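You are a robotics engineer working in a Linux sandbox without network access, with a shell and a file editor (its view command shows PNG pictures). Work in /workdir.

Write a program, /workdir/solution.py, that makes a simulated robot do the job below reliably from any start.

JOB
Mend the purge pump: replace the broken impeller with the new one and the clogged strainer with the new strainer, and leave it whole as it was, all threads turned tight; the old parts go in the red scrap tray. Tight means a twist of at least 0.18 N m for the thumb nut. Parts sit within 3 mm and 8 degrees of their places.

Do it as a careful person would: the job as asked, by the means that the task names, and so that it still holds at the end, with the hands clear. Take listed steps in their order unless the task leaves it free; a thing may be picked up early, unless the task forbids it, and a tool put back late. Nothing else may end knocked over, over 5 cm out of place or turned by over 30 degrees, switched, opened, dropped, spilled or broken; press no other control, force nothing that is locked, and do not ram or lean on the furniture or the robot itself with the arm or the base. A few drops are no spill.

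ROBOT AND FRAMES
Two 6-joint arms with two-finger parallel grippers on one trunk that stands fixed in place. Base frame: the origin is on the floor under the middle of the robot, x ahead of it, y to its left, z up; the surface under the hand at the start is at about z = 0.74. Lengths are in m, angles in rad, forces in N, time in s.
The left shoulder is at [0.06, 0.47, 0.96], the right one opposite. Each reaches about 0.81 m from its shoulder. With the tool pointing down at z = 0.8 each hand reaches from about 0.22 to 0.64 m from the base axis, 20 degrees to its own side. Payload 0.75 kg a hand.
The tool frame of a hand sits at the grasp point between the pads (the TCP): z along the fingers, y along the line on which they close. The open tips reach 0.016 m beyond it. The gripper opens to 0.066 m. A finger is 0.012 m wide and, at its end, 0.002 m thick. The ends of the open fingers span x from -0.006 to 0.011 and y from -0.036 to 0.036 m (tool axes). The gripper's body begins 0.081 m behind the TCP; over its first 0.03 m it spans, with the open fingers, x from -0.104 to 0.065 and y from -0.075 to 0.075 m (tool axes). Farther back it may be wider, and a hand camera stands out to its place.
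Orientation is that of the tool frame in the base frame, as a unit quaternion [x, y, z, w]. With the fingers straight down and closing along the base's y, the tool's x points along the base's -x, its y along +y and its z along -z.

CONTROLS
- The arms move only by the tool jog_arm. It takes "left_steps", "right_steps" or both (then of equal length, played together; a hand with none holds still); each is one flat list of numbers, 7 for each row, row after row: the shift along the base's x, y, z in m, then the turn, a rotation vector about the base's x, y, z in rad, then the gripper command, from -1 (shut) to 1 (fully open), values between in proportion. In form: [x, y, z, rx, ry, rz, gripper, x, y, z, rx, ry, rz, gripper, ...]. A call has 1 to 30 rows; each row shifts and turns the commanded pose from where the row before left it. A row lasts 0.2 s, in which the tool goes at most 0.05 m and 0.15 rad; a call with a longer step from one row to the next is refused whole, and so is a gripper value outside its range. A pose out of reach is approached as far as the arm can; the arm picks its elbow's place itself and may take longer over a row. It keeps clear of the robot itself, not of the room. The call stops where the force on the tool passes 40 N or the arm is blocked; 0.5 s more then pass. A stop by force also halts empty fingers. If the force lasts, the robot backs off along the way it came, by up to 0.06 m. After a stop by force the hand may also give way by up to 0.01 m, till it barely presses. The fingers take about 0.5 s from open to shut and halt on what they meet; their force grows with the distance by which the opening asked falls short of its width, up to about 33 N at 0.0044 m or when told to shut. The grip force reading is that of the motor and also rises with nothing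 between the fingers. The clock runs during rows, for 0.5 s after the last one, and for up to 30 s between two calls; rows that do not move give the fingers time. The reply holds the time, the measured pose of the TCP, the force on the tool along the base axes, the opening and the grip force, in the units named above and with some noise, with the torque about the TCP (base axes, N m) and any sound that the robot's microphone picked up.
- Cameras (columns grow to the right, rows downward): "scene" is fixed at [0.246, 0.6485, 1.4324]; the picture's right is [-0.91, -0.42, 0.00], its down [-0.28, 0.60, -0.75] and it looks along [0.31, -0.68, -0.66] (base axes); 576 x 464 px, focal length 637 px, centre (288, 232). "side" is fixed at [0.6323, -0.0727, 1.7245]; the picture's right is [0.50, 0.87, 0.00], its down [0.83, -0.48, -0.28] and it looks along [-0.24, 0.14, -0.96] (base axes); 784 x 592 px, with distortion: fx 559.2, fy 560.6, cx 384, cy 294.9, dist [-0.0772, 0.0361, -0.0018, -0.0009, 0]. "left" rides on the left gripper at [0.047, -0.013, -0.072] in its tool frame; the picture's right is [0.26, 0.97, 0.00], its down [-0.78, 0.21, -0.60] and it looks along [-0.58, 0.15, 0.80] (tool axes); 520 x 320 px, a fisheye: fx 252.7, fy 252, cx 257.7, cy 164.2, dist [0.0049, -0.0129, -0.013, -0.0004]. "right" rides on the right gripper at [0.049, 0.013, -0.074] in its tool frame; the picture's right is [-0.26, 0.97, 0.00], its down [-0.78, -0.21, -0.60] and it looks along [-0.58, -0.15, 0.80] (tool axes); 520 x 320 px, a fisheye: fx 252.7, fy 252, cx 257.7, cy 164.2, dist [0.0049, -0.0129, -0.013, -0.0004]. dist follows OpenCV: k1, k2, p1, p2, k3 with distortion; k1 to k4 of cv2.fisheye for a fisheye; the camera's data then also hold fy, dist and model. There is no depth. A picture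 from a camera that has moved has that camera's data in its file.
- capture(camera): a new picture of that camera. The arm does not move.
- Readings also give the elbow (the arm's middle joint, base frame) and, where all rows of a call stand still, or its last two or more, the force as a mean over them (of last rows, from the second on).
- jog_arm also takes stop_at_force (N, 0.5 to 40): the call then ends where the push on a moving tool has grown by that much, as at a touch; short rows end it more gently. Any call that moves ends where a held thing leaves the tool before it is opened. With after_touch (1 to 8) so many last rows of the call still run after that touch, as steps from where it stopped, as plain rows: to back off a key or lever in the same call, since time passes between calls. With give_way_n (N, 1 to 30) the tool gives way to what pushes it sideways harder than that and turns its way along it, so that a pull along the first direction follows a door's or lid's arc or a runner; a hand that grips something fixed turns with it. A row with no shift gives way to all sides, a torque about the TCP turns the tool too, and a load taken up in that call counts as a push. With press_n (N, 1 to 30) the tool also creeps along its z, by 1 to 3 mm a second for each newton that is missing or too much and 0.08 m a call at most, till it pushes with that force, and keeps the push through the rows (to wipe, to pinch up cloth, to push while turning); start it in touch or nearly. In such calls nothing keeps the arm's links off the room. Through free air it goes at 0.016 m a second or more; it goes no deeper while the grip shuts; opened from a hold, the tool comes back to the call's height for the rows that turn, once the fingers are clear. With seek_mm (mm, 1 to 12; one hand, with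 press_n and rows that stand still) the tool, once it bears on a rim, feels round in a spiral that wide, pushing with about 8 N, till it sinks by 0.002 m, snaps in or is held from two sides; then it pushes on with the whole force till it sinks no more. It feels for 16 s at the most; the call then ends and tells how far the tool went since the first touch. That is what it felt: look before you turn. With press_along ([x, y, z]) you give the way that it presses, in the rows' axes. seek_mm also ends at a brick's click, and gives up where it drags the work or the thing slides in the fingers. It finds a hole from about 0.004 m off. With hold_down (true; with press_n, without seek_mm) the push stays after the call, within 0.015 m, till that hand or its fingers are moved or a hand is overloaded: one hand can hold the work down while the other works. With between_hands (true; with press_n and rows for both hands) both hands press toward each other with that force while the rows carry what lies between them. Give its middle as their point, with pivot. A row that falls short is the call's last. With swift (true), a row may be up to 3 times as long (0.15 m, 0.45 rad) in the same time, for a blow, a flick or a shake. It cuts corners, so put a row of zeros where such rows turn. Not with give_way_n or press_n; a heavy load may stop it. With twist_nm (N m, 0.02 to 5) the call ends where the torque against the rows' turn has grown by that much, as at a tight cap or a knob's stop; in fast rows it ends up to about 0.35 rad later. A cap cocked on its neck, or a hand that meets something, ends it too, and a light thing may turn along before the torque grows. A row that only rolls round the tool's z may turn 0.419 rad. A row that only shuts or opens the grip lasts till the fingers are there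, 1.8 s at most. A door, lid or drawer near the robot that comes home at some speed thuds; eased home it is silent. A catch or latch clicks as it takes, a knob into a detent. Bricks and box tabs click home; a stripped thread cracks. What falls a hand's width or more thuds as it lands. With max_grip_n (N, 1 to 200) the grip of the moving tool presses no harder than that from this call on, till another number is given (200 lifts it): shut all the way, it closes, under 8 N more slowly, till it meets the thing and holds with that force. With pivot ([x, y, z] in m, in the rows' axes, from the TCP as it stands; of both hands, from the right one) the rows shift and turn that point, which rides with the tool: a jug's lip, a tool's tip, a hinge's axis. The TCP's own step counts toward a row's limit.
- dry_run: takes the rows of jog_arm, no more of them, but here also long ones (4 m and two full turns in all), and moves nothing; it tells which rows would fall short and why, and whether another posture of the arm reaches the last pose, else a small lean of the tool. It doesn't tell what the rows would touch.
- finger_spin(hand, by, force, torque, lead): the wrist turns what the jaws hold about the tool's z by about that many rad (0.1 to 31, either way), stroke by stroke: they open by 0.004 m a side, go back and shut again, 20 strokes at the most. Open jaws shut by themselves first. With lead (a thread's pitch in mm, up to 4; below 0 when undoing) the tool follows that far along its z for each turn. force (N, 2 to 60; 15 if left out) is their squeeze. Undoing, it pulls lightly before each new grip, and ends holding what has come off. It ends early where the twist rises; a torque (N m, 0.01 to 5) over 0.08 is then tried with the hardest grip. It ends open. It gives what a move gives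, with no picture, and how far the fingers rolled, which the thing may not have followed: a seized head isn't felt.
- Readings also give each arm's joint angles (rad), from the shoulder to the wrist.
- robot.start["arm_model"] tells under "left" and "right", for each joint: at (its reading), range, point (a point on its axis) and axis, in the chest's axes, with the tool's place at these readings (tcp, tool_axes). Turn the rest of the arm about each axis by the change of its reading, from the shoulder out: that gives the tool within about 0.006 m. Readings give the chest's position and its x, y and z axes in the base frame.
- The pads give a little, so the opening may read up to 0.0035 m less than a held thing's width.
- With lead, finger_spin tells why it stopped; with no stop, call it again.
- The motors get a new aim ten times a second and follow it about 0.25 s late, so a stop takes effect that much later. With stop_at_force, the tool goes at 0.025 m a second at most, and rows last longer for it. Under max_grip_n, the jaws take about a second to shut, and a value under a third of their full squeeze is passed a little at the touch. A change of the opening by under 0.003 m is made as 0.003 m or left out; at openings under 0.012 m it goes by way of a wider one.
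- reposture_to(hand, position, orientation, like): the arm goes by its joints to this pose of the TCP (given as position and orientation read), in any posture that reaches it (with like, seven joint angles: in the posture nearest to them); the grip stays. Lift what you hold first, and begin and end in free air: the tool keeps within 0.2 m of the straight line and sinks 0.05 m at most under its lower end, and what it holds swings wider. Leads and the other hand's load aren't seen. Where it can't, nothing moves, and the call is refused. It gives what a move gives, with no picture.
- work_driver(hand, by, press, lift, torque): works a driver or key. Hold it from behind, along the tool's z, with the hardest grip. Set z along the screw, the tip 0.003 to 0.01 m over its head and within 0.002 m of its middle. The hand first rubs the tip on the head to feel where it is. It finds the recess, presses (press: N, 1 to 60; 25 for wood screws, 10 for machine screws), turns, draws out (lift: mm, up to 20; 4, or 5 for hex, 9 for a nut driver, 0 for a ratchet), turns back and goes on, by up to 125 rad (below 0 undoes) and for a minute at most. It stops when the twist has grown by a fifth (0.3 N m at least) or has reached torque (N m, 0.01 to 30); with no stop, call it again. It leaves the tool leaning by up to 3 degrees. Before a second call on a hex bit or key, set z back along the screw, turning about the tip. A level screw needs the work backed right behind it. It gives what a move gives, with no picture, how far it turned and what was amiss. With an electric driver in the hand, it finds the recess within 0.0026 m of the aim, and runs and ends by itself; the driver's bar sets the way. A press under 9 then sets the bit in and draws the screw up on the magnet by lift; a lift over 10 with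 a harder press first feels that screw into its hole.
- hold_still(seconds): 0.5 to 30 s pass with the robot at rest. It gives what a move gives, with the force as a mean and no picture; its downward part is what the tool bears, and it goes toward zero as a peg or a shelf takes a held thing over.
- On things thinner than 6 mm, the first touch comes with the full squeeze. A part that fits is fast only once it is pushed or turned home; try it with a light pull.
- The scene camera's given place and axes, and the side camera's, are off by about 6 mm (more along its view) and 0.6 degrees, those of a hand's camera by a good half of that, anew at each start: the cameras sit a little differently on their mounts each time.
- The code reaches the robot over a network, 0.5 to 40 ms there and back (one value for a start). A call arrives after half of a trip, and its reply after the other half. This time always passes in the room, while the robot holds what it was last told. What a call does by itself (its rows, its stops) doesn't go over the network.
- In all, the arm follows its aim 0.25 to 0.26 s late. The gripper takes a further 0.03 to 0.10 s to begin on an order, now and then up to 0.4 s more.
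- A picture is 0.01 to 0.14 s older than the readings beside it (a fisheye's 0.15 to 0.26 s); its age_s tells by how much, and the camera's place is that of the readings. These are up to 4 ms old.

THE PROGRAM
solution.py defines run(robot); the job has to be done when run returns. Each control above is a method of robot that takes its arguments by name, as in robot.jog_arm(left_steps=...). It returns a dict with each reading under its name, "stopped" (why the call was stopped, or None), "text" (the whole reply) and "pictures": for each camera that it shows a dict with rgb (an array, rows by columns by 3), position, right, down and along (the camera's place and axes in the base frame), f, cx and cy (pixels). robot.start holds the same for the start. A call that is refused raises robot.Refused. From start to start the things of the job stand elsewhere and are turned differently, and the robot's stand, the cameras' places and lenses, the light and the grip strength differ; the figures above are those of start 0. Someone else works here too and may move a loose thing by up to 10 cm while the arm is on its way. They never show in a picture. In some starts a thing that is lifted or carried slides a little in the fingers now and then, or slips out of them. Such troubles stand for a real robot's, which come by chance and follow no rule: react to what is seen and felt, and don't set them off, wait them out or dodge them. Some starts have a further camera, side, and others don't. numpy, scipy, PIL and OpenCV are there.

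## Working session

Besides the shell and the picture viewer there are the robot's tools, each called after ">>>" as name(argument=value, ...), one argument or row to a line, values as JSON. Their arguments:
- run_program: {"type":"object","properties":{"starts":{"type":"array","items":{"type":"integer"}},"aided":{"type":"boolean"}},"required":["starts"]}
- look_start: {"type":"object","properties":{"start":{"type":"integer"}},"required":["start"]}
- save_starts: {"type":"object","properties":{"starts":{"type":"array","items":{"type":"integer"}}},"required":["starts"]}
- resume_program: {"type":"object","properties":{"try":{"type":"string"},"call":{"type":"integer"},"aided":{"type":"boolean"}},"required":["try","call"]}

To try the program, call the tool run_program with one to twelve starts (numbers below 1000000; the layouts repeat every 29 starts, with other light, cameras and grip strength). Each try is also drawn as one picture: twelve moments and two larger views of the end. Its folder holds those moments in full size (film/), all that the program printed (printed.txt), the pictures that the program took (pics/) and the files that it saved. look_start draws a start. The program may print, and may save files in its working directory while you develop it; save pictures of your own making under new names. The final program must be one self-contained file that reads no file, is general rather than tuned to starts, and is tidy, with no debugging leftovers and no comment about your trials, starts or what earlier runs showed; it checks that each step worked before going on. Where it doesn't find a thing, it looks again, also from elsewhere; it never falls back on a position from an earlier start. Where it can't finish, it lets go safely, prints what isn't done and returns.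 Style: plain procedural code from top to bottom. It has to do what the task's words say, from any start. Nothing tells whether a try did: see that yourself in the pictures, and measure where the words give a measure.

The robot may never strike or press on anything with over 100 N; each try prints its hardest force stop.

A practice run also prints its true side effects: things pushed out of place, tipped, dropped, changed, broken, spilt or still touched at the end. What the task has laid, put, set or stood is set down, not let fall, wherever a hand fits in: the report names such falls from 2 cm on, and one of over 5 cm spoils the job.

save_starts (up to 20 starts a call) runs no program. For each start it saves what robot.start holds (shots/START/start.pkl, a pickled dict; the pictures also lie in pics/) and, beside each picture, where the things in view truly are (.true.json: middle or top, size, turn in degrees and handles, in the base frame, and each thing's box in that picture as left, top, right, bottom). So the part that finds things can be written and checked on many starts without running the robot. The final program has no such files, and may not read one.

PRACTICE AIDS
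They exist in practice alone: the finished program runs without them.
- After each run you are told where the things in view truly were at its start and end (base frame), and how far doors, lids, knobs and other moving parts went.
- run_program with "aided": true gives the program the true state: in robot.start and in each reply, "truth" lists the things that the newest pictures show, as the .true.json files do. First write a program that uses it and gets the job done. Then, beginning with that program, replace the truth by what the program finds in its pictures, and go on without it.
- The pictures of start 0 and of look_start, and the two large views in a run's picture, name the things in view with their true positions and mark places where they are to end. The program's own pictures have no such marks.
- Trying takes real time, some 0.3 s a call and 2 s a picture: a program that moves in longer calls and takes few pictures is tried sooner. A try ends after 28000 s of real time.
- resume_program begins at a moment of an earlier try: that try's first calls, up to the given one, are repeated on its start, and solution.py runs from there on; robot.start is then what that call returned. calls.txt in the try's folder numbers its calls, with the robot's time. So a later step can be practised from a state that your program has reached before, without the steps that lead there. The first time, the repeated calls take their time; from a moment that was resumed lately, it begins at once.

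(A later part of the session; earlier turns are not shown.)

```bash
cd /workdir; python3 -c "
import json,glob,pickle
for i in range(29):
    T={}
    for f in sorted(glob.glob(f'shots/{i}/pics/*.true.json')):
        for t in json.load(open(f))['things']:
            if 'centre' in t: T[(t['name'],tuple(t['centre']))]=t
    d=pickle.load(open(f'shots/{i}/start.pkl','rb'))
    s=''
    for n in ['purge pump body','new impeller','new strainer','red scrap tray','purge pump parts board']:
        for k,t in T.items():
            if k[0]==n: s+=f' | {n.split()[-1][:4]} {t[\"centre\"]} {t[\"yaw\"]:.0f}'
    print(i,'side' in d['pictures'],s, [t['size'] for k,t in T.items() if 'board' in k[0]], d['chest position'])
    if i%7==0: print({k[0]:t.get('size') for k,t in T.items()})
"
```

```text
0 True  | body [0.377, 0.006, 0.793] -70 | impe [0.442, 0.201, 0.762] -112 | stra [0.416, -0.16, 0.763] -87 | tray [0.557, -0.109, 0.761] 28 | boar [0.43, -0.02, 0.744] -90 [[0.634, 0.34, 0.009]] [-0.0001, 0.0, 0.9599]
{'purge pump body': [0.184, 0.11, 0.088], 'new impeller': [0.042, 0.042, 0.026], 'new strainer': [0.024, 0.024, 0.028], 'pump cover': [0.16, 0.054, 0.023], 'thumb nut': [0.026, 0.026, 0.019], 'purge pump parts board': [0.634, 0.34, 0.009], 'red scrap tray': [0.13, 0.11, 0.025], 'folded teal t-shirt': [0.189, 0.229, 0.021], 'red long-sleeved top': None}
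1 True  | body [0.417, 0.065, 0.793] -51 | impe [0.467, 0.254, 0.762] -109 | stra [0.413, 0.226, 0.763] -175 | tray [0.5, -0.155, 0.761] -90 | boar [0.43, 0.08, 0.744] -90 [[0.634, 0.34, 0.009]] [0.0, -0.0001, 0.96]
2 True  | body [0.349, -0.078, 0.793] -76 | impe [0.485, 0.022, 0.762] 127 | stra [0.371, 0.106, 0.763] -143 | tray [0.524, -0.115, 0.761] 88 | boar [0.43, -0.07, 0.744] -90 [[0.634, 0.34, 0.009]] [-0.0, 0.0, 0.9599]
3 True  | body [0.388, 0.005, 0.793] -72 | impe [0.521, 0.227, 0.762] -70 | stra [0.373, 0.224, 0.763] 51 | tray [0.5, -0.205, 0.761] -90 | boar [0.43, 0.03, 0.744] -90 [[0.634, 0.34, 0.009]] [0.0001, -0.0001, 0.9599]
4 True  | body [0.397, -0.006, 0.793] -97 | impe [0.547, 0.239, 0.762] -50 | stra [0.339, 0.178, 0.763] -176 | tray [0.5, -0.205, 0.761] -90 | boar [0.43, 0.03, 0.744] -90 [[0.634, 0.34, 0.009]] [-0.0001, 0.0001, 0.9601]
5 True  | body [0.398, 0.094, 0.793] -96 | impe [0.541, 0.189, 0.762] 143 | stra [0.38, 0.256, 0.763] -84 | tray [0.5, -0.155, 0.761] -90 | boar [0.43, 0.08, 0.744] -90 [[0.634, 0.34, 0.009]] [0.0002, -0.0001, 0.9599]
6 True  | body [0.447, -0.056, 0.793] -99 | impe [0.492, 0.152, 0.762] -133 | stra [0.33, 0.142, 0.763] 34 | tray [0.5, -0.305, 0.761] -90 | boar [0.43, -0.07, 0.744] -90 [[0.634, 0.34, 0.009]] [0.0, -0.0, 0.9598]
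7 True  | body [0.438, 0.047, 0.793] -94 | impe [0.568, 0.121, 0.762] -21 | stra [0.412, 0.285, 0.763] -132 | tray [0.5, -0.155, 0.761] -90 | boar [0.43, 0.08, 0.744] -90 [[0.634, 0.34, 0.009]] [-0.0001, 0.0, 0.96]
{'purge pump body': [0.184, 0.11, 0.088], 'new impeller': [0.042, 0.042, 0.026], 'new strainer': [0.024, 0.024, 0.028], 'pump cover': [0.16, 0.054, 0.023], 'thumb nut': [0.026, 0.026, 0.019], 'red scrap tray': [0.13, 0.11, 0.025], 'folded teal t-shirt': [0.189, 0.229, 0.021], 'purge pump parts board': [0.634, 0.34, 0.009], 'red long-sleeved top': None, 'yellow t-shirt': None}
8 True  | body [0.458, -0.02, 0.793] -95 | impe [0.622, 0.1, 0.762] -14 | stra [0.429, 0.226, 0.763] 77 | tray [0.55, -0.205, 0.761] -90 | boar [0.48, 0.03, 0.744] -90 [[0.634, 0.34, 0.009]] [-0.0001, -0.0001, 0.96]
9 True  | body [0.442, -0.044, 0.793] -76 | impe [0.577, -0.013, 0.762] -95 | stra [0.436, 0.181, 0.763] 74 | tray [0.55, -0.255, 0.761] -90 | boar [0.48, -0.02, 0.744] -90 [[0.634, 0.34, 0.009]] [0.0, 0.0003, 0.96]
10 True  | body [0.42, 0.0, 0.793] -83 | impe [0.512, 0.153, 0.762] -34 | stra [0.369, 0.147, 0.763] 112 | tray [0.5, -0.205, 0.761] -90 | boar [0.43, 0.03, 0.744] -90 [[0.634, 0.34, 0.009]] [0.0001, -0.0, 0.9601]
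11 True  | body [0.407, 0.0, 0.793] -71 | impe [0.562, 0.057, 0.762] 26 | stra [0.394, 0.179, 0.763] -108 | tray [0.499, -0.256, 0.761] -90 | boar [0.431, -0.02, 0.744] -90 [[0.634, 0.34, 0.009]] [-0.0, 0.0001, 0.96]
12 True  | body [0.424, 0.036, 0.793] -46 | impe [0.51, 0.279, 0.762] 0 | stra [0.293, 0.079, 0.763] -176 | tray [0.45, -0.155, 0.761] -90 | boar [0.38, 0.08, 0.744] -90 [[0.634, 0.34, 0.009]] [0.0, 0.0001, 0.9599]
13 True  | body [0.465, -0.025, 0.793] -84 | impe [0.525, 0.12, 0.762] 22 | stra [0.389, 0.152, 0.763] 167 | tray [0.5, -0.205, 0.761] -90 | boar [0.43, 0.03, 0.744] -90 [[0.634, 0.34, 0.009]] [0.0002, -0.0, 0.9602]
14 True  | body [0.375, 0.033, 0.793] -89 | impe [0.5, 0.053, 0.762] 20 | stra [0.359, 0.212, 0.763] 86 | tray [0.503, -0.154, 0.761] -89 | boar [0.431, 0.08, 0.744] -89 [[0.634, 0.34, 0.009]] [-0.0, 0.0, 0.9601]
{'purge pump body': [0.184, 0.11, 0.088], 'new impeller': [0.042, 0.042, 0.026], 'new strainer': [0.024, 0.024, 0.028], 'pump cover': [0.16, 0.054, 0.023], 'thumb nut': [0.026, 0.026, 0.019], 'purge pump parts board': [0.634, 0.34, 0.009], 'red scrap tray': [0.13, 0.11, 0.025], 'folded teal t-shirt': [0.189, 0.229, 0.021], 'red long-sleeved top': None, 'purge pump leaflet': [0.42, 0.193, 0.265]}
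15 True  | body [0.445, -0.005, 0.793] -81 | impe [0.586, 0.155, 0.762] 8 | stra [0.362, 0.158, 0.763] 98 | tray [0.55, -0.255, 0.761] -90 | boar [0.48, -0.02, 0.744] -90 [[0.634, 0.34, 0.009]] [0.0, -0.0002, 0.96]
16 True  | body [0.406, 0.012, 0.793] -114 | impe [0.572, 0.018, 0.762] -99 | stra [0.372, 0.196, 0.763] -96 | tray [0.5, -0.205, 0.761] -90 | boar [0.43, 0.03, 0.744] -90 [[0.634, 0.34, 0.009]] [0.0002, -0.0001, 0.9598]
17 True  | body [0.446, -0.041, 0.793] -86 | impe [0.469, 0.212, 0.762] -9 | stra [0.405, 0.175, 0.763] -18 | tray [0.5, -0.255, 0.761] -90 | boar [0.43, -0.02, 0.744] -90 [[0.634, 0.34, 0.009]] [-0.0, -0.0001, 0.9599]
18 True  | body [0.439, -0.06, 0.793] -120 | impe [0.534, 0.21, 0.762] 37 | stra [0.471, 0.106, 0.763] 116 | tray [0.55, -0.255, 0.761] -90 | boar [0.48, -0.02, 0.744] -90 [[0.634, 0.34, 0.009]] [-0.0, -0.0, 0.9601]
19 True  | body [0.316, -0.088, 0.793] -80 | impe [0.476, 0.102, 0.762] -95 | stra [0.36, 0.045, 0.763] -90 | tray [0.487, -0.066, 0.761] 92 | boar [0.38, -0.12, 0.744] -90 [[0.634, 0.34, 0.009]] [0.0002, 0.0001, 0.96]
20 True  | body [0.461, 0.065, 0.793] -89 | impe [0.518, 0.291, 0.762] 34 | stra [0.441, 0.212, 0.763] -7 | tray [0.6, -0.205, 0.761] -90 | boar [0.53, 0.03, 0.744] -90 [[0.634, 0.34, 0.009]] [0.0, -0.0, 0.9599]
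21 True  | body [0.471, 0.042, 0.793] -90 | impe [0.617, 0.235, 0.762] -166 | stra [0.457, 0.173, 0.763] 89 | tray [0.55, -0.155, 0.761] -90 | boar [0.48, 0.08, 0.744] -90 [[0.634, 0.34, 0.009]] [0.0002, 0.0001, 0.96]
{'purge pump body': [0.184, 0.11, 0.088], 'new impeller': [0.042, 0.042, 0.026], 'new strainer': [0.024, 0.024, 0.028], 'pump cover': [0.16, 0.054, 0.023], 'thumb nut': [0.026, 0.026, 0.019], 'purge pump parts board': [0.634, 0.34, 0.009], 'red scrap tray': [0.13, 0.11, 0.025], 'folded teal t-shirt': [0.189, 0.229, 0.021], 'red long-sleeved top': None}
22 True  | body [0.438, 0.02, 0.793] -92 | impe [0.583, 0.165, 0.762] 89 | stra [0.386, 0.242, 0.763] -159 | tray [0.5, -0.205, 0.761] -90 | boar [0.43, 0.03, 0.744] -90 [[0.634, 0.34, 0.009]] [-0.0001, 0.0002, 0.96]
23 True  | body [0.475, 0.04, 0.793] -64 | impe [0.586, 0.265, 0.762] 177 | stra [0.383, 0.194, 0.763] -172 | tray [0.55, -0.205, 0.761] -90 | boar [0.48, 0.03, 0.744] -90 [[0.634, 0.34, 0.009]] [0.0003, 0.0, 0.9601]
24 True  | body [0.376, 0.003, 0.793] -52 | impe [0.441, 0.173, 0.762] -62 | stra [0.405, 0.244, 0.763] -43 | tray [0.492, -0.207, 0.761] -91 | boar [0.426, 0.03, 0.744] -91 [[0.634, 0.34, 0.009]] [-0.0001, 0.0002, 0.9601]
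25 True  | body [0.406, -0.014, 0.793] -53 | impe [0.569, 0.058, 0.762] 15 | stra [0.413, 0.174, 0.763] 44 | tray [0.5, -0.255, 0.761] -90 | boar [0.43, -0.02, 0.744] -90 [[0.634, 0.34, 0.009]] [0.0, -0.0002, 0.96]
26 True  | body [0.439, -0.008, 0.793] -56 | impe [0.572, 0.111, 0.762] -96 | stra [0.352, 0.161, 0.763] -170 | tray [0.486, -0.207, 0.761] -90 | boar [0.417, 0.028, 0.744] -90 [[0.634, 0.34, 0.009]] [-0.0001, -0.0001, 0.96]
27 True  | body [0.451, -0.107, 0.793] -90 | impe [0.553, 0.118, 0.762] -127 | stra [0.391, 0.154, 0.763] 29 | tray [0.5, -0.305, 0.761] -90 | boar [0.43, -0.07, 0.744] -90 [[0.634, 0.34, 0.009]] [-0.0, 0.0001, 0.96]
28 True  | body [0.472, 0.046, 0.793] -74 | impe [0.407, 0.267, 0.762] 73 | stra [0.36, 0.162, 0.763] 47 | tray [0.5, -0.205, 0.761] -90 | boar [0.43, 0.03, 0.744] -90 [[0.634, 0.34, 0.009]] [0.0, -0.0, 0.9599]
{'purge pump body': [0.184, 0.11, 0.088], 'new impeller': [0.042, 0.042, 0.026], 'new strainer': [0.024, 0.024, 0.028], 'pump cover': [0.16, 0.054, 0.023], 'thumb nut': [0.026, 0.026, 0.019], 'purge pump parts board': [0.634, 0.34, 0.009], 'red scrap tray': [0.13, 0.11, 0.025], 'red long-sleeved top': None, 'folded teal t-shirt': [0.189, 0.229, 0.021]}
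```

```bash
cd /workdir; mkdir -p dev; cat > dev/geo.py <<'E'
import numpy as np, cv2, json, pickle, glob
def camR(p): return np.array([p['right'],p['down'],p['along']],float).T
def project(p,P,R=None,c=None):
    R=camR(p) if R is None else R
    c=np.array(p['position']) if c is None else c
    q=(np.asarray(P,float)-c)@R
    return proj_cam(p,q)
def proj_cam(p,q):
    m=p.get('model'); f=p['f']; fy=p.get('fy',f)
    if m=='fisheye':
        r=np.hypot(q[...,0],q[...,1])+1e-12; th=np.arctan2(r,q[...,2]); k=p['dist']; t2=th*th
        d=th*(1+t2*(k[0]+t2*(k[1]+t2*(k[2]+t2*k[3]))))
        x,y=q[...,0]/r*d,q[...,1]/r*d
    else:
        x,y=q[...,0]/q[...,2],q[...,1]/q[...,2]
        if m=='radial':
            k1,k2,p1,p2,k3=p['dist']; r2=x*x+y*y; s=1+r2*(k1+r2*(k2+r2*k3))
            x,y=x*s+2*p1*x*y+p2*(r2+2*x*x), y*s+p1*(r2+2*y*y)+2*p2*x*y
    return np.stack([p['cx']+f*x,p['cy']+fy*y],-1)
def topview(p,z,x0=0.2,x1=0.75,y0=-0.5,y1=0.5,res=0.002):
    xs=np.arange(x1,x0,-res); ys=np.arange(y1,y0,-res)
    X,Y=np.meshgrid(xs,ys,indexing='ij')
    uv=project(p,np.stack([X,Y,np.full_like(X,z)],-1)).astype(np.float32)
    return cv2.remap(p['rgb'],uv[...,0],uv[...,1],cv2.INTER_LINEAR)
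def start(i): return pickle.load(open(f'/workdir/shots/{i}/start.pkl','rb'))
def truth(i):
    T={}
    for f in sorted(glob.glob(f'/workdir/shots/{i}/pics/*.true.json')):
        for t in json.load(open(f))['things']:
            if 'centre' in t: T[(t['name'],tuple(t['centre']))]=t
    return list(T.values())
def grid(ims,n):
    ims=list(ims)
    while len(ims)%n: ims.append(np.zeros_like(ims[0]))
    return np.vstack([np.hstack(ims[j:j+n]) for j in range(0,len(ims),n)])
def save(name,rgb): cv2.imwrite('/workdir/v/'+name,rgb[...,::-1] if rgb.ndim==3 else rgb)
E
cd dev; python3 -c "
from geo import *
save('tops.png',grid([topview(start(i)['pictures']['side'],0.75,res=0.0025) for i in range(28)],4))
"
```

```text
(no output)
```

View /workdir/v/tops.png

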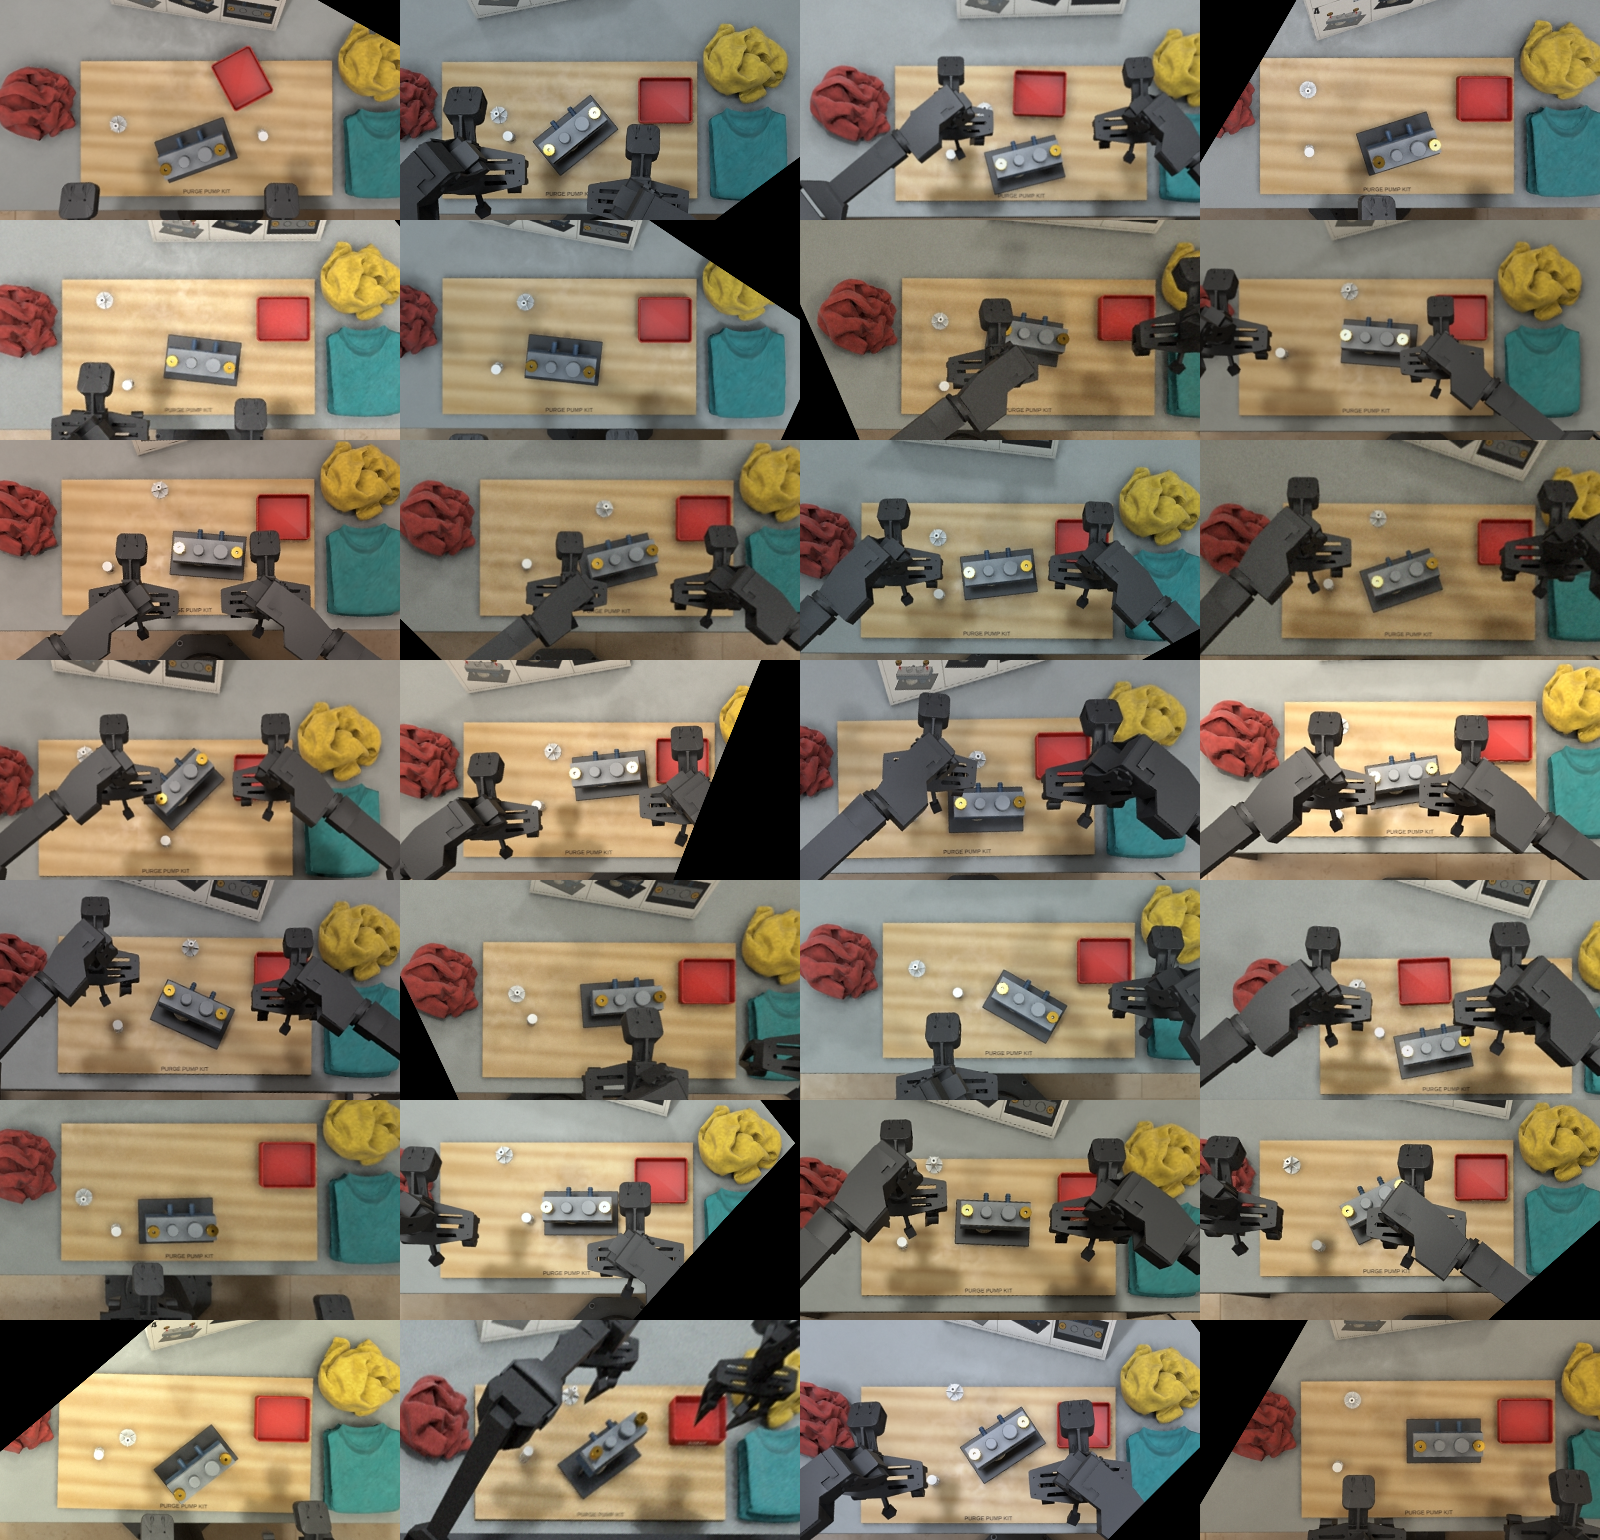

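```bash
cd /workdir; cat > solution.py <<'E'
import numpy as np, pickle, os, time
from scipy.spatial.transform import Rotation as Rot
LOG=[]
def down(yaw=0.0):
    return Rot.from_euler('z',yaw)*Rot.from_quat([0,1,0,0])
def run(robot):
    print(os.getcwd(), os.listdir('.'), os.path.exists('/workdir/dev'), os.cpu_count())
    print([a for a in dir(robot) if not a.startswith('_')])
    r=robot.start
    T=r['truth']
    body=[t for t in T if t['name']=='purge pump body'][0]
    c=np.array(body['centre']); yaw=np.radians(body['yaw'])
    cmd={h:(np.array(r[h+'_position']),Rot.from_quat(r[h+'_orientation'])) for h in('left','right')}
    def go(h,p,R,g=1):
        nonlocal r
        p0,R0=cmd[h]
        d=np.array(p)-p0; w=(R*R0.inv()).as_rotvec()
        n=int(max(1,np.ceil(np.linalg.norm(d)/0.035),np.ceil(np.linalg.norm(w)/0.14)))
        t=time.time()
        r=robot.jog_arm(**{h+'_steps':[float(x) for x in list(d/n)+list(w/n)+[g]]*n})
        cmd[h]=(np.array(p),R)
        print(h,'go',np.round(p,4),'err',np.round(np.array(r[h+'_position'])-p,4),np.round(np.degrees((Rot.from_quat(r[h+'_orientation'])*R.inv()).as_rotvec()),2),r[h+'_wrist_force'],r['stopped'],r['time'],list(r.get('pictures',{})),round(time.time()-t,2))
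        LOG.append(('go',r))
    def cap(cam):
        t=time.time()
        q=robot.capture(camera=cam); LOG.append((cam,q)); print('cap',cam,q.get('time'),round(time.time()-t,2))
        return q
    go('right',[0.3,-0.35,1.0],down())
    print(r['text'])
    go('left',c+[0,0,0.15],down(yaw+np.pi/2))
    print(cap('left')['text'])
    for d,y in [([0,0,0.10],0),([0.03,0,0.09],0),([-0.022,0.062,0.08],0),([0.022,-0.062,0.08],0),([0,0,0.10],-1.2),([0.06,0,0.10],0),([-0.06,0,0.10],0)]:
        go('left',c+d,down(yaw+np.pi/2+y)); cap('left')
    cap('scene'); cap('side')
    for g in (0.3,-0.2,-0.6,-1):
        go('left',*cmd['left'],g=g); cap('left'); print(r['left_width'])
    imp=np.array([t for t in T if t['name']=='new impeller'][0]['centre'])
    go('left',imp+[0,0,0.14],down());cap('left')
    go('left',imp+[0,0,0.05],down());cap('left')
    go('left',imp+[0.02,0,0.04],down());cap('left')
    go('left',imp+[0,0,0.2],down())
    st=np.array([t for t in T if t['name']=='new strainer'][0]['centre'])
    go('right',st+[0,0,0.14],down());cap('right')
    go('right',st+[0,0,0.05],down());cap('right')
    go('right',st+[-0.03,0,0.03],down());cap('right')
    go('right',st+[0,0,0.2],down())
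    pickle.dump(LOG,open('log.pkl','wb'))
E
```

```text
(no output)
```

>>> run_program(
  starts=[0],
  aided=true,
)

```text
start 0: the program ran to its end; ended at 29 s after 41 calls; force stops 0; side effects: none; picture: runs/003_start0/film.png
truly, at the start (base frame, m): purge pump body middle [0.377, 0.006, 0.793], turned -70.0 degrees; new impeller middle [0.442, 0.201, 0.762], turned -112.0 degrees; new strainer middle [0.416, -0.16, 0.763], turned -87.0 degrees; pump cover middle [0.377, 0.006, 0.826], turned -70.0 degrees; thumb nut middle [0.355, 0.068, 0.832], turned -70.0 degrees; thumb nut middle [0.399, -0.056, 0.832], turned -70.0 degrees; red scrap tray top [0.557, -0.109, 0.753], turned 28.0 degrees; purge pump parts board middle [0.43, -0.02, 0.744], turned -90.0 degrees; red scrap tray middle [0.557, -0.109, 0.761], turned 28.0 degrees; folded teal t-shirt middle [0.373, -0.458, 0.771], turned -89.0 degrees; folded teal t-shirt middle [0.367, -0.452, 0.75], turned -91.0 degrees; red long-sleeved top middle [0.5, 0.398, 0.768], its own corners (two of the hem, then the upper outer ends) [[0.513, 0.314, 0.744], [0.469, 0.323, 0.741], [0.427, 0.402, 0.755], [0.498, 0.458, 0.755]], the middle of its top edge [0.419, 0.419, 0.753], 15% lying open
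truly, at the end (base frame, m): purge pump body middle [0.377, 0.006, 0.793], turned -70.0 degrees; new impeller middle [0.442, 0.201, 0.762], turned -112.0 degrees; new strainer middle [0.416, -0.16, 0.763], turned -87.0 degrees; pump cover middle [0.377, 0.006, 0.826], turned -70.0 degrees; thumb nut middle [0.355, 0.068, 0.832], turned -70.0 degrees; thumb nut middle [0.399, -0.056, 0.832], turned -70.0 degrees; red scrap tray top [0.557, -0.109, 0.753], turned 28.0 degrees; red scrap tray middle [0.557, -0.109, 0.761], turned 28.0 degrees; purge pump parts board middle [0.43, -0.02, 0.744], turned -90.0 degrees; red long-sleeved top middle [0.5, 0.398, 0.768], its own corners (two of the hem, then the upper outer ends) [[0.513, 0.314, 0.744], [0.469, 0.323, 0.741], [0.427, 0.402, 0.755], [0.498, 0.458, 0.755]], the middle of its top edge [0.419, 0.419, 0.753], 15% lying open; folded teal t-shirt middle [0.373, -0.458, 0.771], turned -89.0 degrees; folded teal t-shirt middle [0.367, -0.452, 0.75], turned -91.0 degrees; yellow t-shirt middle [0.594, -0.445, 0.769], its own corners (two of the hem, then the upper outer ends) [[0.642, -0.465, 0.742], [0.576, -0.459, 0.741], [0.508, -0.465, 0.741], [0.659, -0.407, 0.741]], the middle of its top edge [0.539, -0.43, 0.762], 20% lying open; purge pump leaflet middle [0.804, -0.003, 0.873], turned -99.0 degrees
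  0.002 ] [ 0.36 -0.05  0.04] [2.0, -2.9, 2.0] None 4.5 [] 1.2
cap left None 1.61
left go [0.407 0.006 0.883] err [-0.0044  0.0024  0.0004] [ 0.58 -0.01  0.28] [-8.0, 12.7, -2.5] None 5.3 [] 1.03
cap left None 1.88
left go [0.355 0.068 0.873] err [-0.0021  0.0033 -0.0094] [1.39 0.71 0.04] [6.4, -8.4, -1.5] None 6.5 [] 1.53
cap left None 1.38
left go [ 0.399 -0.056  0.873] err [-0.0111  0.0313 -0.0028] [ 0.58 -0.01  0.04] [-2.5, 5.1, 0.9] None 7.9 [] 2.12
cap left None 1.44
left go [0.377 0.006 0.893] err [-0.0109  0.0289 -0.0149] [0.91 1.73 0.19] [8.0, -11.8, -1.0] None 10.3 [] 3.54
cap left None 2.4
left go [0.437 0.006 0.893] err [-0.0118  0.0277 -0.0009] [ 0.29 -0.3  -0.19] [-9.4, 10.4, -1.8] None 12.7 [] 3.19
cap left None 1.42
left go [0.317 0.006 0.893] err [-0.0098  0.0279 -0.0116] [ 1.49  0.15 -0.19] [6.3, -10.7, -0.3] None 14.1 [] 2.01
cap left None 1.34
cap scene None 0.86
cap side None 1.37
left go [0.317 0.006 0.893] err [-0.0103  0.0282 -0.0112] [ 1.37  0.13 -0.08] [6.6, -11.1, -1.9] None 15.2 [] 1.08
cap left None 1.41
0.0431
left go [0.317 0.006 0.893] err [-0.0095  0.0285 -0.0108] [ 1.39  0.01 -0.08] [1.2, -3.1, -2.1] None 16.1 [] 1.05
cap left None 1.32
0.026
left go [0.317 0.006 0.893] err [-0.0098  0.0284 -0.0106] [ 1.37  0.13 -0.08] [3.0, -2.7, -2.4] None 17.1 [] 1.05
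cap left None 1.32
0.0129
left go [0.317 0.006 0.893] err [-0.01    0.0283 -0.0104] [ 1.37  0.13 -0.08] [2.6, -4.0, -1.8] None 18.1 [] 1.14
cap left None 1.37
0.0
left go [0.442 0.201 0.902] err [-0.0106  0.0291 -0.0095] [0.34 1.03 0.23] [7.8, -5.3, -1.0] None 20.1 [] 2.17
cap left None 2.04
left go [0.442 0.201 0.812] err [-0.0104  0.0284  0.0043] [-0.46 -0.46  0.  ] [0.3, -1.8, 3.0] None 21.3 [] 1.27
cap left None 1.33
left go [0.462 0.201 0.802] err [-0.0129  0.0315  0.    ] [-0.34 -0.11  0.11] [-6.8, 4.4, 0.9] None 22.0 [] 1.03
cap left None 1.33
left go [0.442 0.201 0.962] err [-0.0098  0.0309 -0.0125] [0.46 1.15 0.  ] [0.6, 0.0, -4.2] None 23.6 [] 1.73
right go [ 0.416 -0.16   0.903] err [-0.0025 -0.0045 -0.0001] [0.23 0.34 0.  ] [-6.7, -5.6, -0.6] None 25.6 [] 2.37
cap right None 1.83
right go [ 0.416 -0.16   0.813] err [-0.0014 -0.0021  0.005 ] [ 0.46 -0.11 -0.11] [1.2, 0.2, 2.4] None 26.7 [] 1.32
cap right None 1.49
right go [ 0.386 -0.16   0.793] err [-0.0021 -0.0028 -0.0026] [-0.23  0.57  0.11] [4.7, 4.5, -2.3] None 27.7 [] 1.1
cap right None 1.3
right go [ 0.416 -0.16   0.963] err [-0.0029  0.     -0.0129] [-0.69  1.38 -0.11] [0.3, 0.9, -3.3] None 29.3 [] 1.73
```

```bash
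cd /workdir; ls -R runs/003_start0 | head -70; head -c 2500 runs/003_start0/printed.txt; cut -c1-200 runs/003_start0/calls.txt | head -16
```

```text
runs/003_start0:
calls.txt
film
film.png
log.pkl
pics
printed.txt
solution.py

runs/003_start0/film:
00_0s.png
01_5s.png
02_5s.png
03_10s.png
04_10s.png
05_14s.png
06_14s.png
07_20s.png
08_20s.png
09_26s.png
10_26s.png
11_29s.png

runs/003_start0/pics:
000_left.json
000_left.png
000_right.json
000_right.png
000_scene.json
000_scene.png
000_side.json
000_side.png
003_left.json
003_left.png
005_left.json
005_left.png
008_left.json
008_left.png
010_left.json
010_left.png
012_left.json
012_left.png
015_left.json
015_left.png
017_left.json
017_left.png
019_left.json
019_left.png
020_scene.json
020_scene.png
021_side.json
021_side.png
023_left.json
023_left.png
025_left.json
025_left.png
027_left.json
027_left.png
029_left.json
029_left.png
032_left.json
032_left.png
034_left.json
034_left.png
036_left.json
036_left.png
040_right.json
040_right.png
042_right.json
042_right.png
/workdir/runs/003_start0 ['.link', 'solution.py', 'printed.txt', 'pics'] True 2
['Refused', 'start']
right go [ 0.3  -0.35  1.  ] err [-0.0002  0.      0.0032] [ 0.23  0.34 -0.11] [4.3, 2.6, 1.4] None 1.8 [] 2.57
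time: 1.8
left_position: [0.3255, 0.1378, 1.0622]
left_orientation: [0.002, 1.0, 0.006, -0.004]
left_wrist_force: [-1.4, 1.7, -0.6]
left_ft_torque: [-0.17, -0.04, -0.01]
left_width: 0.0661
left_gripper_force: 0.1
left_joint angles: [0.897, 0.241, 0.0, 1.248, 0.0, 1.669, 0.894]
left_elbow: [0.141, 0.3691, 1.237]
right_position: [0.2998, -0.35, 1.0032]
right_orientation: [0.001, 1.0, 0.002, -0.003]
right_wrist_force: [4.3, 2.6, 1.4]
right_ft_torque: [-0.09, 0.11, 0.02]
right_width: 0.0661
right_gripper_force: 0.1
right_joint angles: [0.459, -0.276, 0.0, 2.054, 0.007, 1.368, 0.459]
right_elbow: [0.0382, -0.481, 1.2651]
right joints allow a turn about the tool's z of: [2.618, -3.491]
chest position: [-0.0001, 0.0, 0.9599]
chest axes: [[1.0, 0.0, 0.0], [0.0, 1.0, 0.0], [0.0, 0.0, 1.0]]
left go [0.377 0.006 0.943] err [-0.0027  0.0024 -0.0006] [ 0.56  0.1  -0.08] [-7.3, 11.5, -2.4] None 3.5 [] 2.29
cap left None 2.12
taken
left go [0.377 0.006 0.893] err [-0.0017  0.0005  0.002 ] [ 0.36 -0.05  0.04] [2.0, -2.9, 2.0] None 4.5 [] 1.2
cap left None 1.61
left go [0.407 0.006 0.883] err [-0.0044  0.0024  0.0004] [ 0.58 -0.01  0.28] [-8.0, 12.7, -2.5] None 5.3 [] 1.03
cap left None 1.88
left go [0.355 0.068 0.873] err [-0.0021  0.0033 -0.0094] [1.39 0.71 0.04] [6.4, -8.4, -1.5] None 6.5 [] 1.53
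cap left None 1.38
left go [ 0.399 -0.056  0.873] err [-0.0111  0.0313 -0.0028] [ 0.58 -0.01  0.04] [-2.5, 5.1, 0.9] None 7.9 [] 2.12
cap left None 1.44
left go [0.377 0.006 0.893] err [-0.0109  0.0289 -0.0149] [0.91 1.73 0.19] [8.0, -11.8, -1.0] None 10.3 [] 3.54
cap left None 2.4
left go [0.437 0.006 0.893] err [-0.0118  0.0277 -0.0009] [ 0.29 -0.3  -0.19] [-9.4, 10.4, -1.8] None 12.7 [] 3.19
cap left None 1.42
left go [0.317 0.006 0.893] err [-0.0098  0.0279 -0.0116] [ 1.49  0.15 -0.19] [6.3, -10.7, -0.3] None 14.1 [] 2.01
cap left None 1.34
cap scene None 0.86
cap side None 1.37
left go [0.317 0.006 0.893] err [-0.0103  0.0282 -0.0112] [ 1.37  0.13 -0.08] [6.6, -11.1, -1.9] None 15.2 [] 1.08
cap left None 1.41
0.0431
left go [0.317 0.006 0.893] err [-0.0095  0.0285 -0.0108] [ 1.39  0.01 -0.08] [1.2, -3.1, -2.1] None 16.1 [] 1.05
cap left None 1.32
0.026
left go [0.317 0.006 0.893] err [-0.0098  0.0284 -0.0106] [ 1.37  0.13 -0.08] [3.0, -2.7, -2.4] None 17.1 [] 1.051 1.8 s jog_arm
2 3.5 s jog_arm
3 3.5 s capture
4 4.5 s jog_arm
5 4.5 s capture
6 5.3 s jog_arm
7 5.3 s capture
8 6.5 s jog_arm
9 6.5 s capture
10 7.9 s jog_arm
11 8.0 s capture
12 10.3 s jog_arm
13 10.3 s capture
14 12.7 s jog_arm
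15 12.7 s capture
16 14.1 s jog_arm
```

View /workdir/runs/003_start0/film.png

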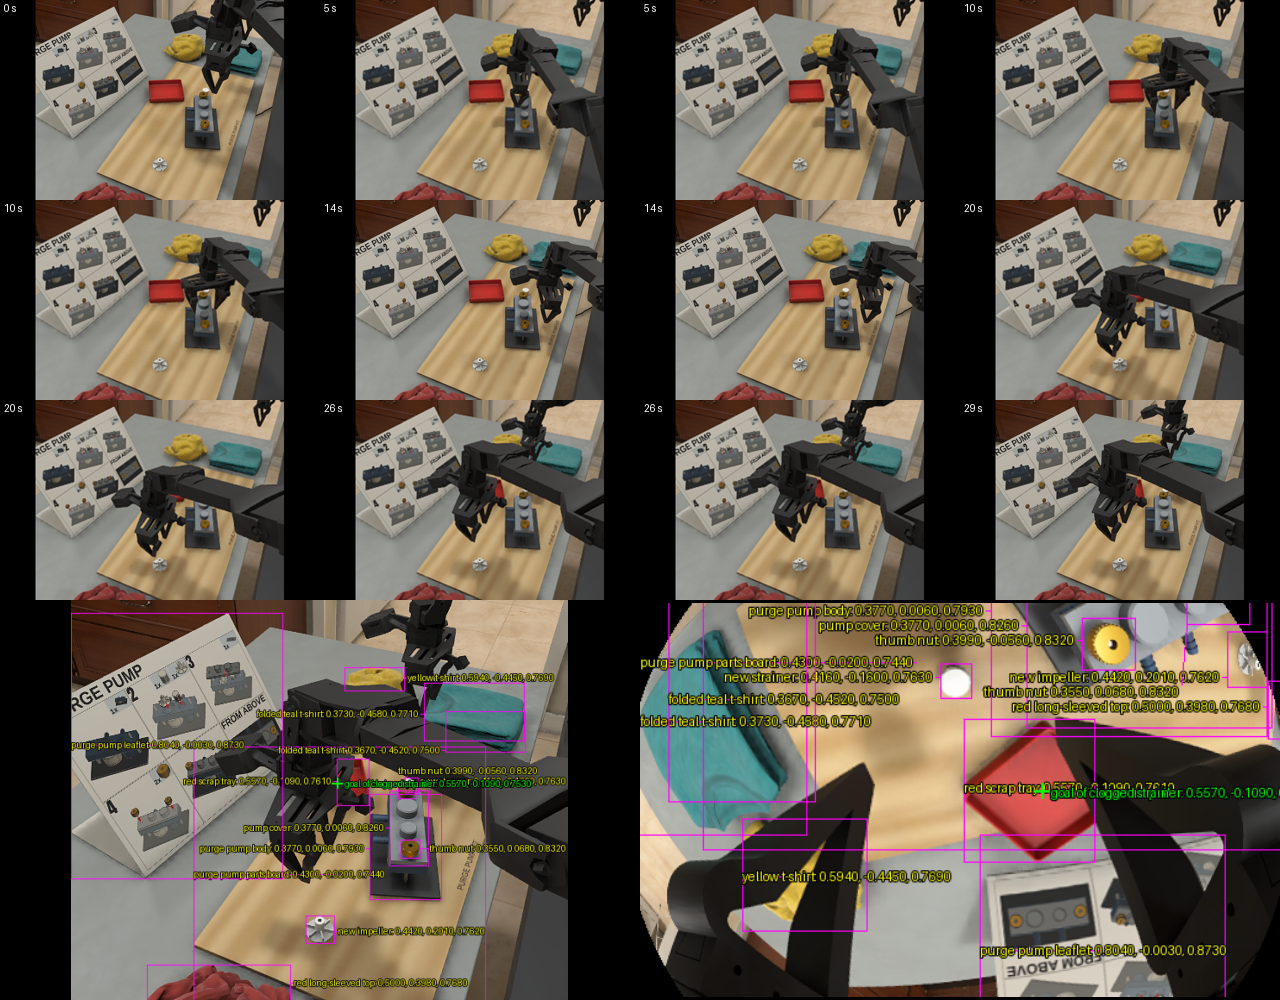

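```bash
cd /workdir/dev; python3 -c "
from geo import *
L=pickle.load(open('../runs/003_start0/log.pkl','rb'))
print(L[9][1]['text']); print({k:v for k,v in L[9][1].items() if k not in('text','truth')}.keys())
print(L[2][1].keys(), L[2][1]['pictures']['left'].keys())
ims=[q['pictures'][c]['rgb'] for c,q in L if c in('left','right')]
save('a.png',grid(ims[:12],3)); save('b.png',grid(ims[12:],3))
for i in range(29):
    s=start(i); a=s['arm_model']
    T=truth(i); 
    sl=np.array(a['left']['point'][1]); sr=np.array(a['right']['point'][1])
    def d(c): return '%.3f/%.3f'%(np.hypot(*(c[:2]-sl[:2])),np.hypot(*(c[:2]-sr[:2])))
    print(i,a['left']['point'][1],a['right']['point'][1],' '.join(t['name'].split()[-1][:4]+' '+d(np.array(t['centre'])) for t in sorted(T,key=lambda t:(t['name'],-t['centre'][1])) if t['name'] in('thumb nut','new impeller','new strainer','pump cover','red scrap tray')))
"
```

```text
time: 7.9
left_position: [0.3879, -0.0247, 0.8702]
left_orientation: [-0.174, 0.985, 0.005, 0.001]
left_wrist_force: [-2.5, 5.1, 0.9]
left_ft_torque: [-0.2, -0.06, -0.03]
left_width: 0.0661
left_gripper_force: 0.2
left_joint angles: [0.986, 1.159, 0.0, 0.265, -0.005, 1.728, 1.333]
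left_elbow: [0.2249, 0.2211, 1.0261]
left hand out of reach, approached as far as the arm can: row 4 (row 4: the arm is stretched; short by 0.028 m and 0.0 rad)
right_position: [0.2988, -0.3501, 1.0024]
right_orientation: [0.001, 1.0, 0.003, -0.004]
right_wrist_force: [4.5, 2.8, 1.1]
right_ft_torque: [-0.1, 0.1, 0.02]
right_width: 0.0661
right_gripper_force: 0.0
right_joint angles: [0.459, -0.278, 0.0, 2.059, 0.009, 1.367, 0.457]
right_elbow: [0.0382, -0.481, 1.2651]
left joints allow a turn about the tool's z of: [4.363, -1.571]
chest position: [-0.0001, 0.0, 0.9599]
chest axes: [[1.0, 0.0, 0.0], [0.0, 1.0, 0.0], [0.0, 0.0, 1.0]]
dict_keys(['stopped', 'time', 'left_position', 'left_orientation', 'left_wrist_force', 'left_ft_torque', 'left_width', 'left_gripper_force', 'left_joint angles', 'left_elbow', 'left hand out of reach, approached as far as the arm can', 'right_position', 'right_orientation', 'right_wrist_force', 'right_ft_torque', 'right_width', 'right_gripper_force', 'right_joint angles', 'right_elbow', "left joints allow a turn about the tool's z of", 'chest position', 'chest axes', 'pictures'])
dict_keys(['stopped', 'text', 'taken', 'truth', 'pictures']) dict_keys(['position', 'right', 'down', 'along', 'f', 'cx', 'cy', 'fy', 'dist', 'model', 'age_s', 'rgb'])
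0 [0.06, 0.47, 0.0] [0.06, -0.47, 0.0] impe 0.467/0.772 stra 0.724/0.472 cove 0.562/0.572 tray 0.763/0.614 nut 0.499/0.614 nut 0.626/0.535
1 [0.06, 0.47, 0.0] [0.06, -0.47, 0.0] impe 0.461/0.831 stra 0.429/0.780 cove 0.540/0.643 tray 0.764/0.541 nut 0.474/0.665 nut 0.606/0.626
2 [0.06, 0.47, 0.0] [0.06, -0.47, 0.0] impe 0.618/0.650 stra 0.479/0.655 cove 0.620/0.487 tray 0.747/0.584 nut 0.556/0.531 nut 0.684/0.448
3 [0.06, 0.47, 0.0] [0.06, -0.47, 0.0] impe 0.521/0.836 stra 0.398/0.761 cove 0.569/0.577 tray 0.806/0.514 nut 0.506/0.620 nut 0.632/0.539
4 [0.06, 0.47, 0.0] [0.06, -0.47, 0.0] impe 0.539/0.860 stra 0.404/0.706 cove 0.583/0.573 tray 0.806/0.514 nut 0.536/0.632 nut 0.633/0.517
5 [0.06, 0.47, 0.0] [0.06, -0.47, 0.0] impe 0.557/0.816 stra 0.385/0.793 cove 0.506/0.658 tray 0.764/0.541 nut 0.464/0.718 nut 0.552/0.598
6 [0.06, 0.47, 0.0] [0.06, -0.47, 0.0] impe 0.536/0.757 stra 0.425/0.669 cove 0.653/0.567 tray 0.891/0.470 nut 0.608/0.622 nut 0.701/0.514
7 [0.06, 0.47, 0.0] [0.06, -0.47, 0.0] impe 0.616/0.779 stra 0.398/0.833 cove 0.567/0.640 tray 0.764/0.541 nut 0.524/0.698 nut 0.615/0.585
8 [0.06, 0.47, 0.0] [0.06, -0.47, 0.0] impe 0.673/0.800 stra 0.442/0.788 cove 0.631/0.601 tray 0.834/0.557 nut 0.585/0.655 nut 0.680/0.549
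9 [0.06, 0.47, 0.0] [0.06, -0.47, 0.0] impe 0.708/0.690 stra 0.474/0.752 cove 0.640/0.572 tray 0.875/0.535 nut 0.580/0.612 nut 0.702/0.538
10 [0.06, 0.47, 0.0] [0.06, -0.47, 0.0] impe 0.552/0.770 stra 0.447/0.690 cove 0.592/0.592 tray 0.806/0.514 nut 0.536/0.641 nut 0.649/0.547
11 [0.06, 0.47, 0.0] [0.06, -0.47, 0.0] impe 0.650/0.728 stra 0.443/0.730 cove 0.584/0.584 tray 0.848/0.488 nut 0.522/0.624 nut 0.648/0.549
12 [0.06, 0.47, 0.0] [0.06, -0.47, 0.0] impe 0.489/0.874 stra 0.455/0.596 cove 0.566/0.623 tray 0.737/0.501 nut 0.501/0.638 nut 0.632/0.615
13 [0.06, 0.47, 0.0] [0.06, -0.47, 0.0] impe 0.582/0.751 stra 0.458/0.704 cove 0.640/0.602 tray 0.806/0.514 nut 0.586/0.647 nut 0.696/0.560
14 [0.06, 0.47, 0.0] [0.06, -0.47, 0.0] impe 0.606/0.683 stra 0.395/0.745 cove 0.539/0.593 tray 0.765/0.544 nut 0.486/0.650 nut 0.594/0.539
15 [0.06, 0.47, 0.0] [0.06, -0.47, 0.0] impe 0.613/0.817 stra 0.434/0.697 cove 0.611/0.604 tray 0.875/0.535 nut 0.555/0.650 nut 0.669/0.562
16 [0.06, 0.47, 0.0] [0.06, -0.47, 0.0] impe 0.683/0.707 stra 0.415/0.735 cove 0.574/0.593 tray 0.806/0.514 nut 0.545/0.658 nut 0.608/0.529
17 [0.06, 0.47, 0.0] [0.06, -0.47, 0.0] impe 0.484/0.795 stra 0.454/0.731 cove 0.640/0.577 tray 0.848/0.490 nut 0.586/0.625 nut 0.697/0.534
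18 [0.06, 0.47, 0.0] [0.06, -0.47, 0.0] impe 0.541/0.829 stra 0.549/0.708 cove 0.652/0.558 tray 0.875/0.535 nut 0.627/0.623 nut 0.681/0.494
19 [0.06, 0.47, 0.0] [0.06, -0.47, 0.0] impe 0.555/0.707 stra 0.520/0.596 cove 0.614/0.460 tray 0.685/0.588 nut 0.550/0.509 nut 0.678/0.415
20 [0.06, 0.47, 0.0] [0.06, -0.47, 0.0] impe 0.492/0.888 stra 0.460/0.781 cove 0.570/0.669 tray 0.864/0.602 nut 0.524/0.721 nut 0.619/0.618
21 [0.06, 0.47, 0.0] [0.06, -0.47, 0.0] impe 0.605/0.898 stra 0.496/0.756 cove 0.593/0.657 tray 0.794/0.583 nut 0.548/0.709 nut 0.643/0.606
22 [0.06, 0.47, 0.0] [0.06, -0.47, 0.0] impe 0.605/0.823 stra 0.398/0.783 cove 0.588/0.619 tray 0.806/0.514 nut 0.541/0.674 nut 0.638/0.567
23 [0.06, 0.47, 0.0] [0.06, -0.47, 0.0] impe 0.565/0.904 stra 0.425/0.738 cove 0.598/0.658 tray 0.834/0.557 nut 0.535/0.688 nut 0.662/0.633
24 [0.06, 0.47, 0.0] [0.06, -0.47, 0.0] impe 0.483/0.747 stra 0.412/0.793 cove 0.564/0.569 tray 0.803/0.506 nut 0.498/0.593 nut 0.629/0.553
25 [0.06, 0.47, 0.0] [0.06, -0.47, 0.0] impe 0.655/0.733 stra 0.461/0.734 cove 0.595/0.572 tray 0.848/0.490 nut 0.529/0.594 nut 0.661/0.558
26 [0.06, 0.47, 0.0] [0.06, -0.47, 0.0] impe 0.625/0.774 stra 0.425/0.695 cove 0.610/0.598 tray 0.800/0.501 nut 0.545/0.620 nut 0.676/0.582
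27 [0.06, 0.47, 0.0] [0.06, -0.47, 0.0] impe 0.606/0.767 stra 0.458/0.706 cove 0.697/0.534 tray 0.891/0.470 nut 0.643/0.580 nut 0.753/0.491
28 [0.06, 0.47, 0.0] [0.06, -0.47, 0.0] impe 0.402/0.815 stra 0.430/0.700 cove 0.591/0.660 tray 0.806/0.514 nut 0.534/0.701 nut 0.650/0.625
```

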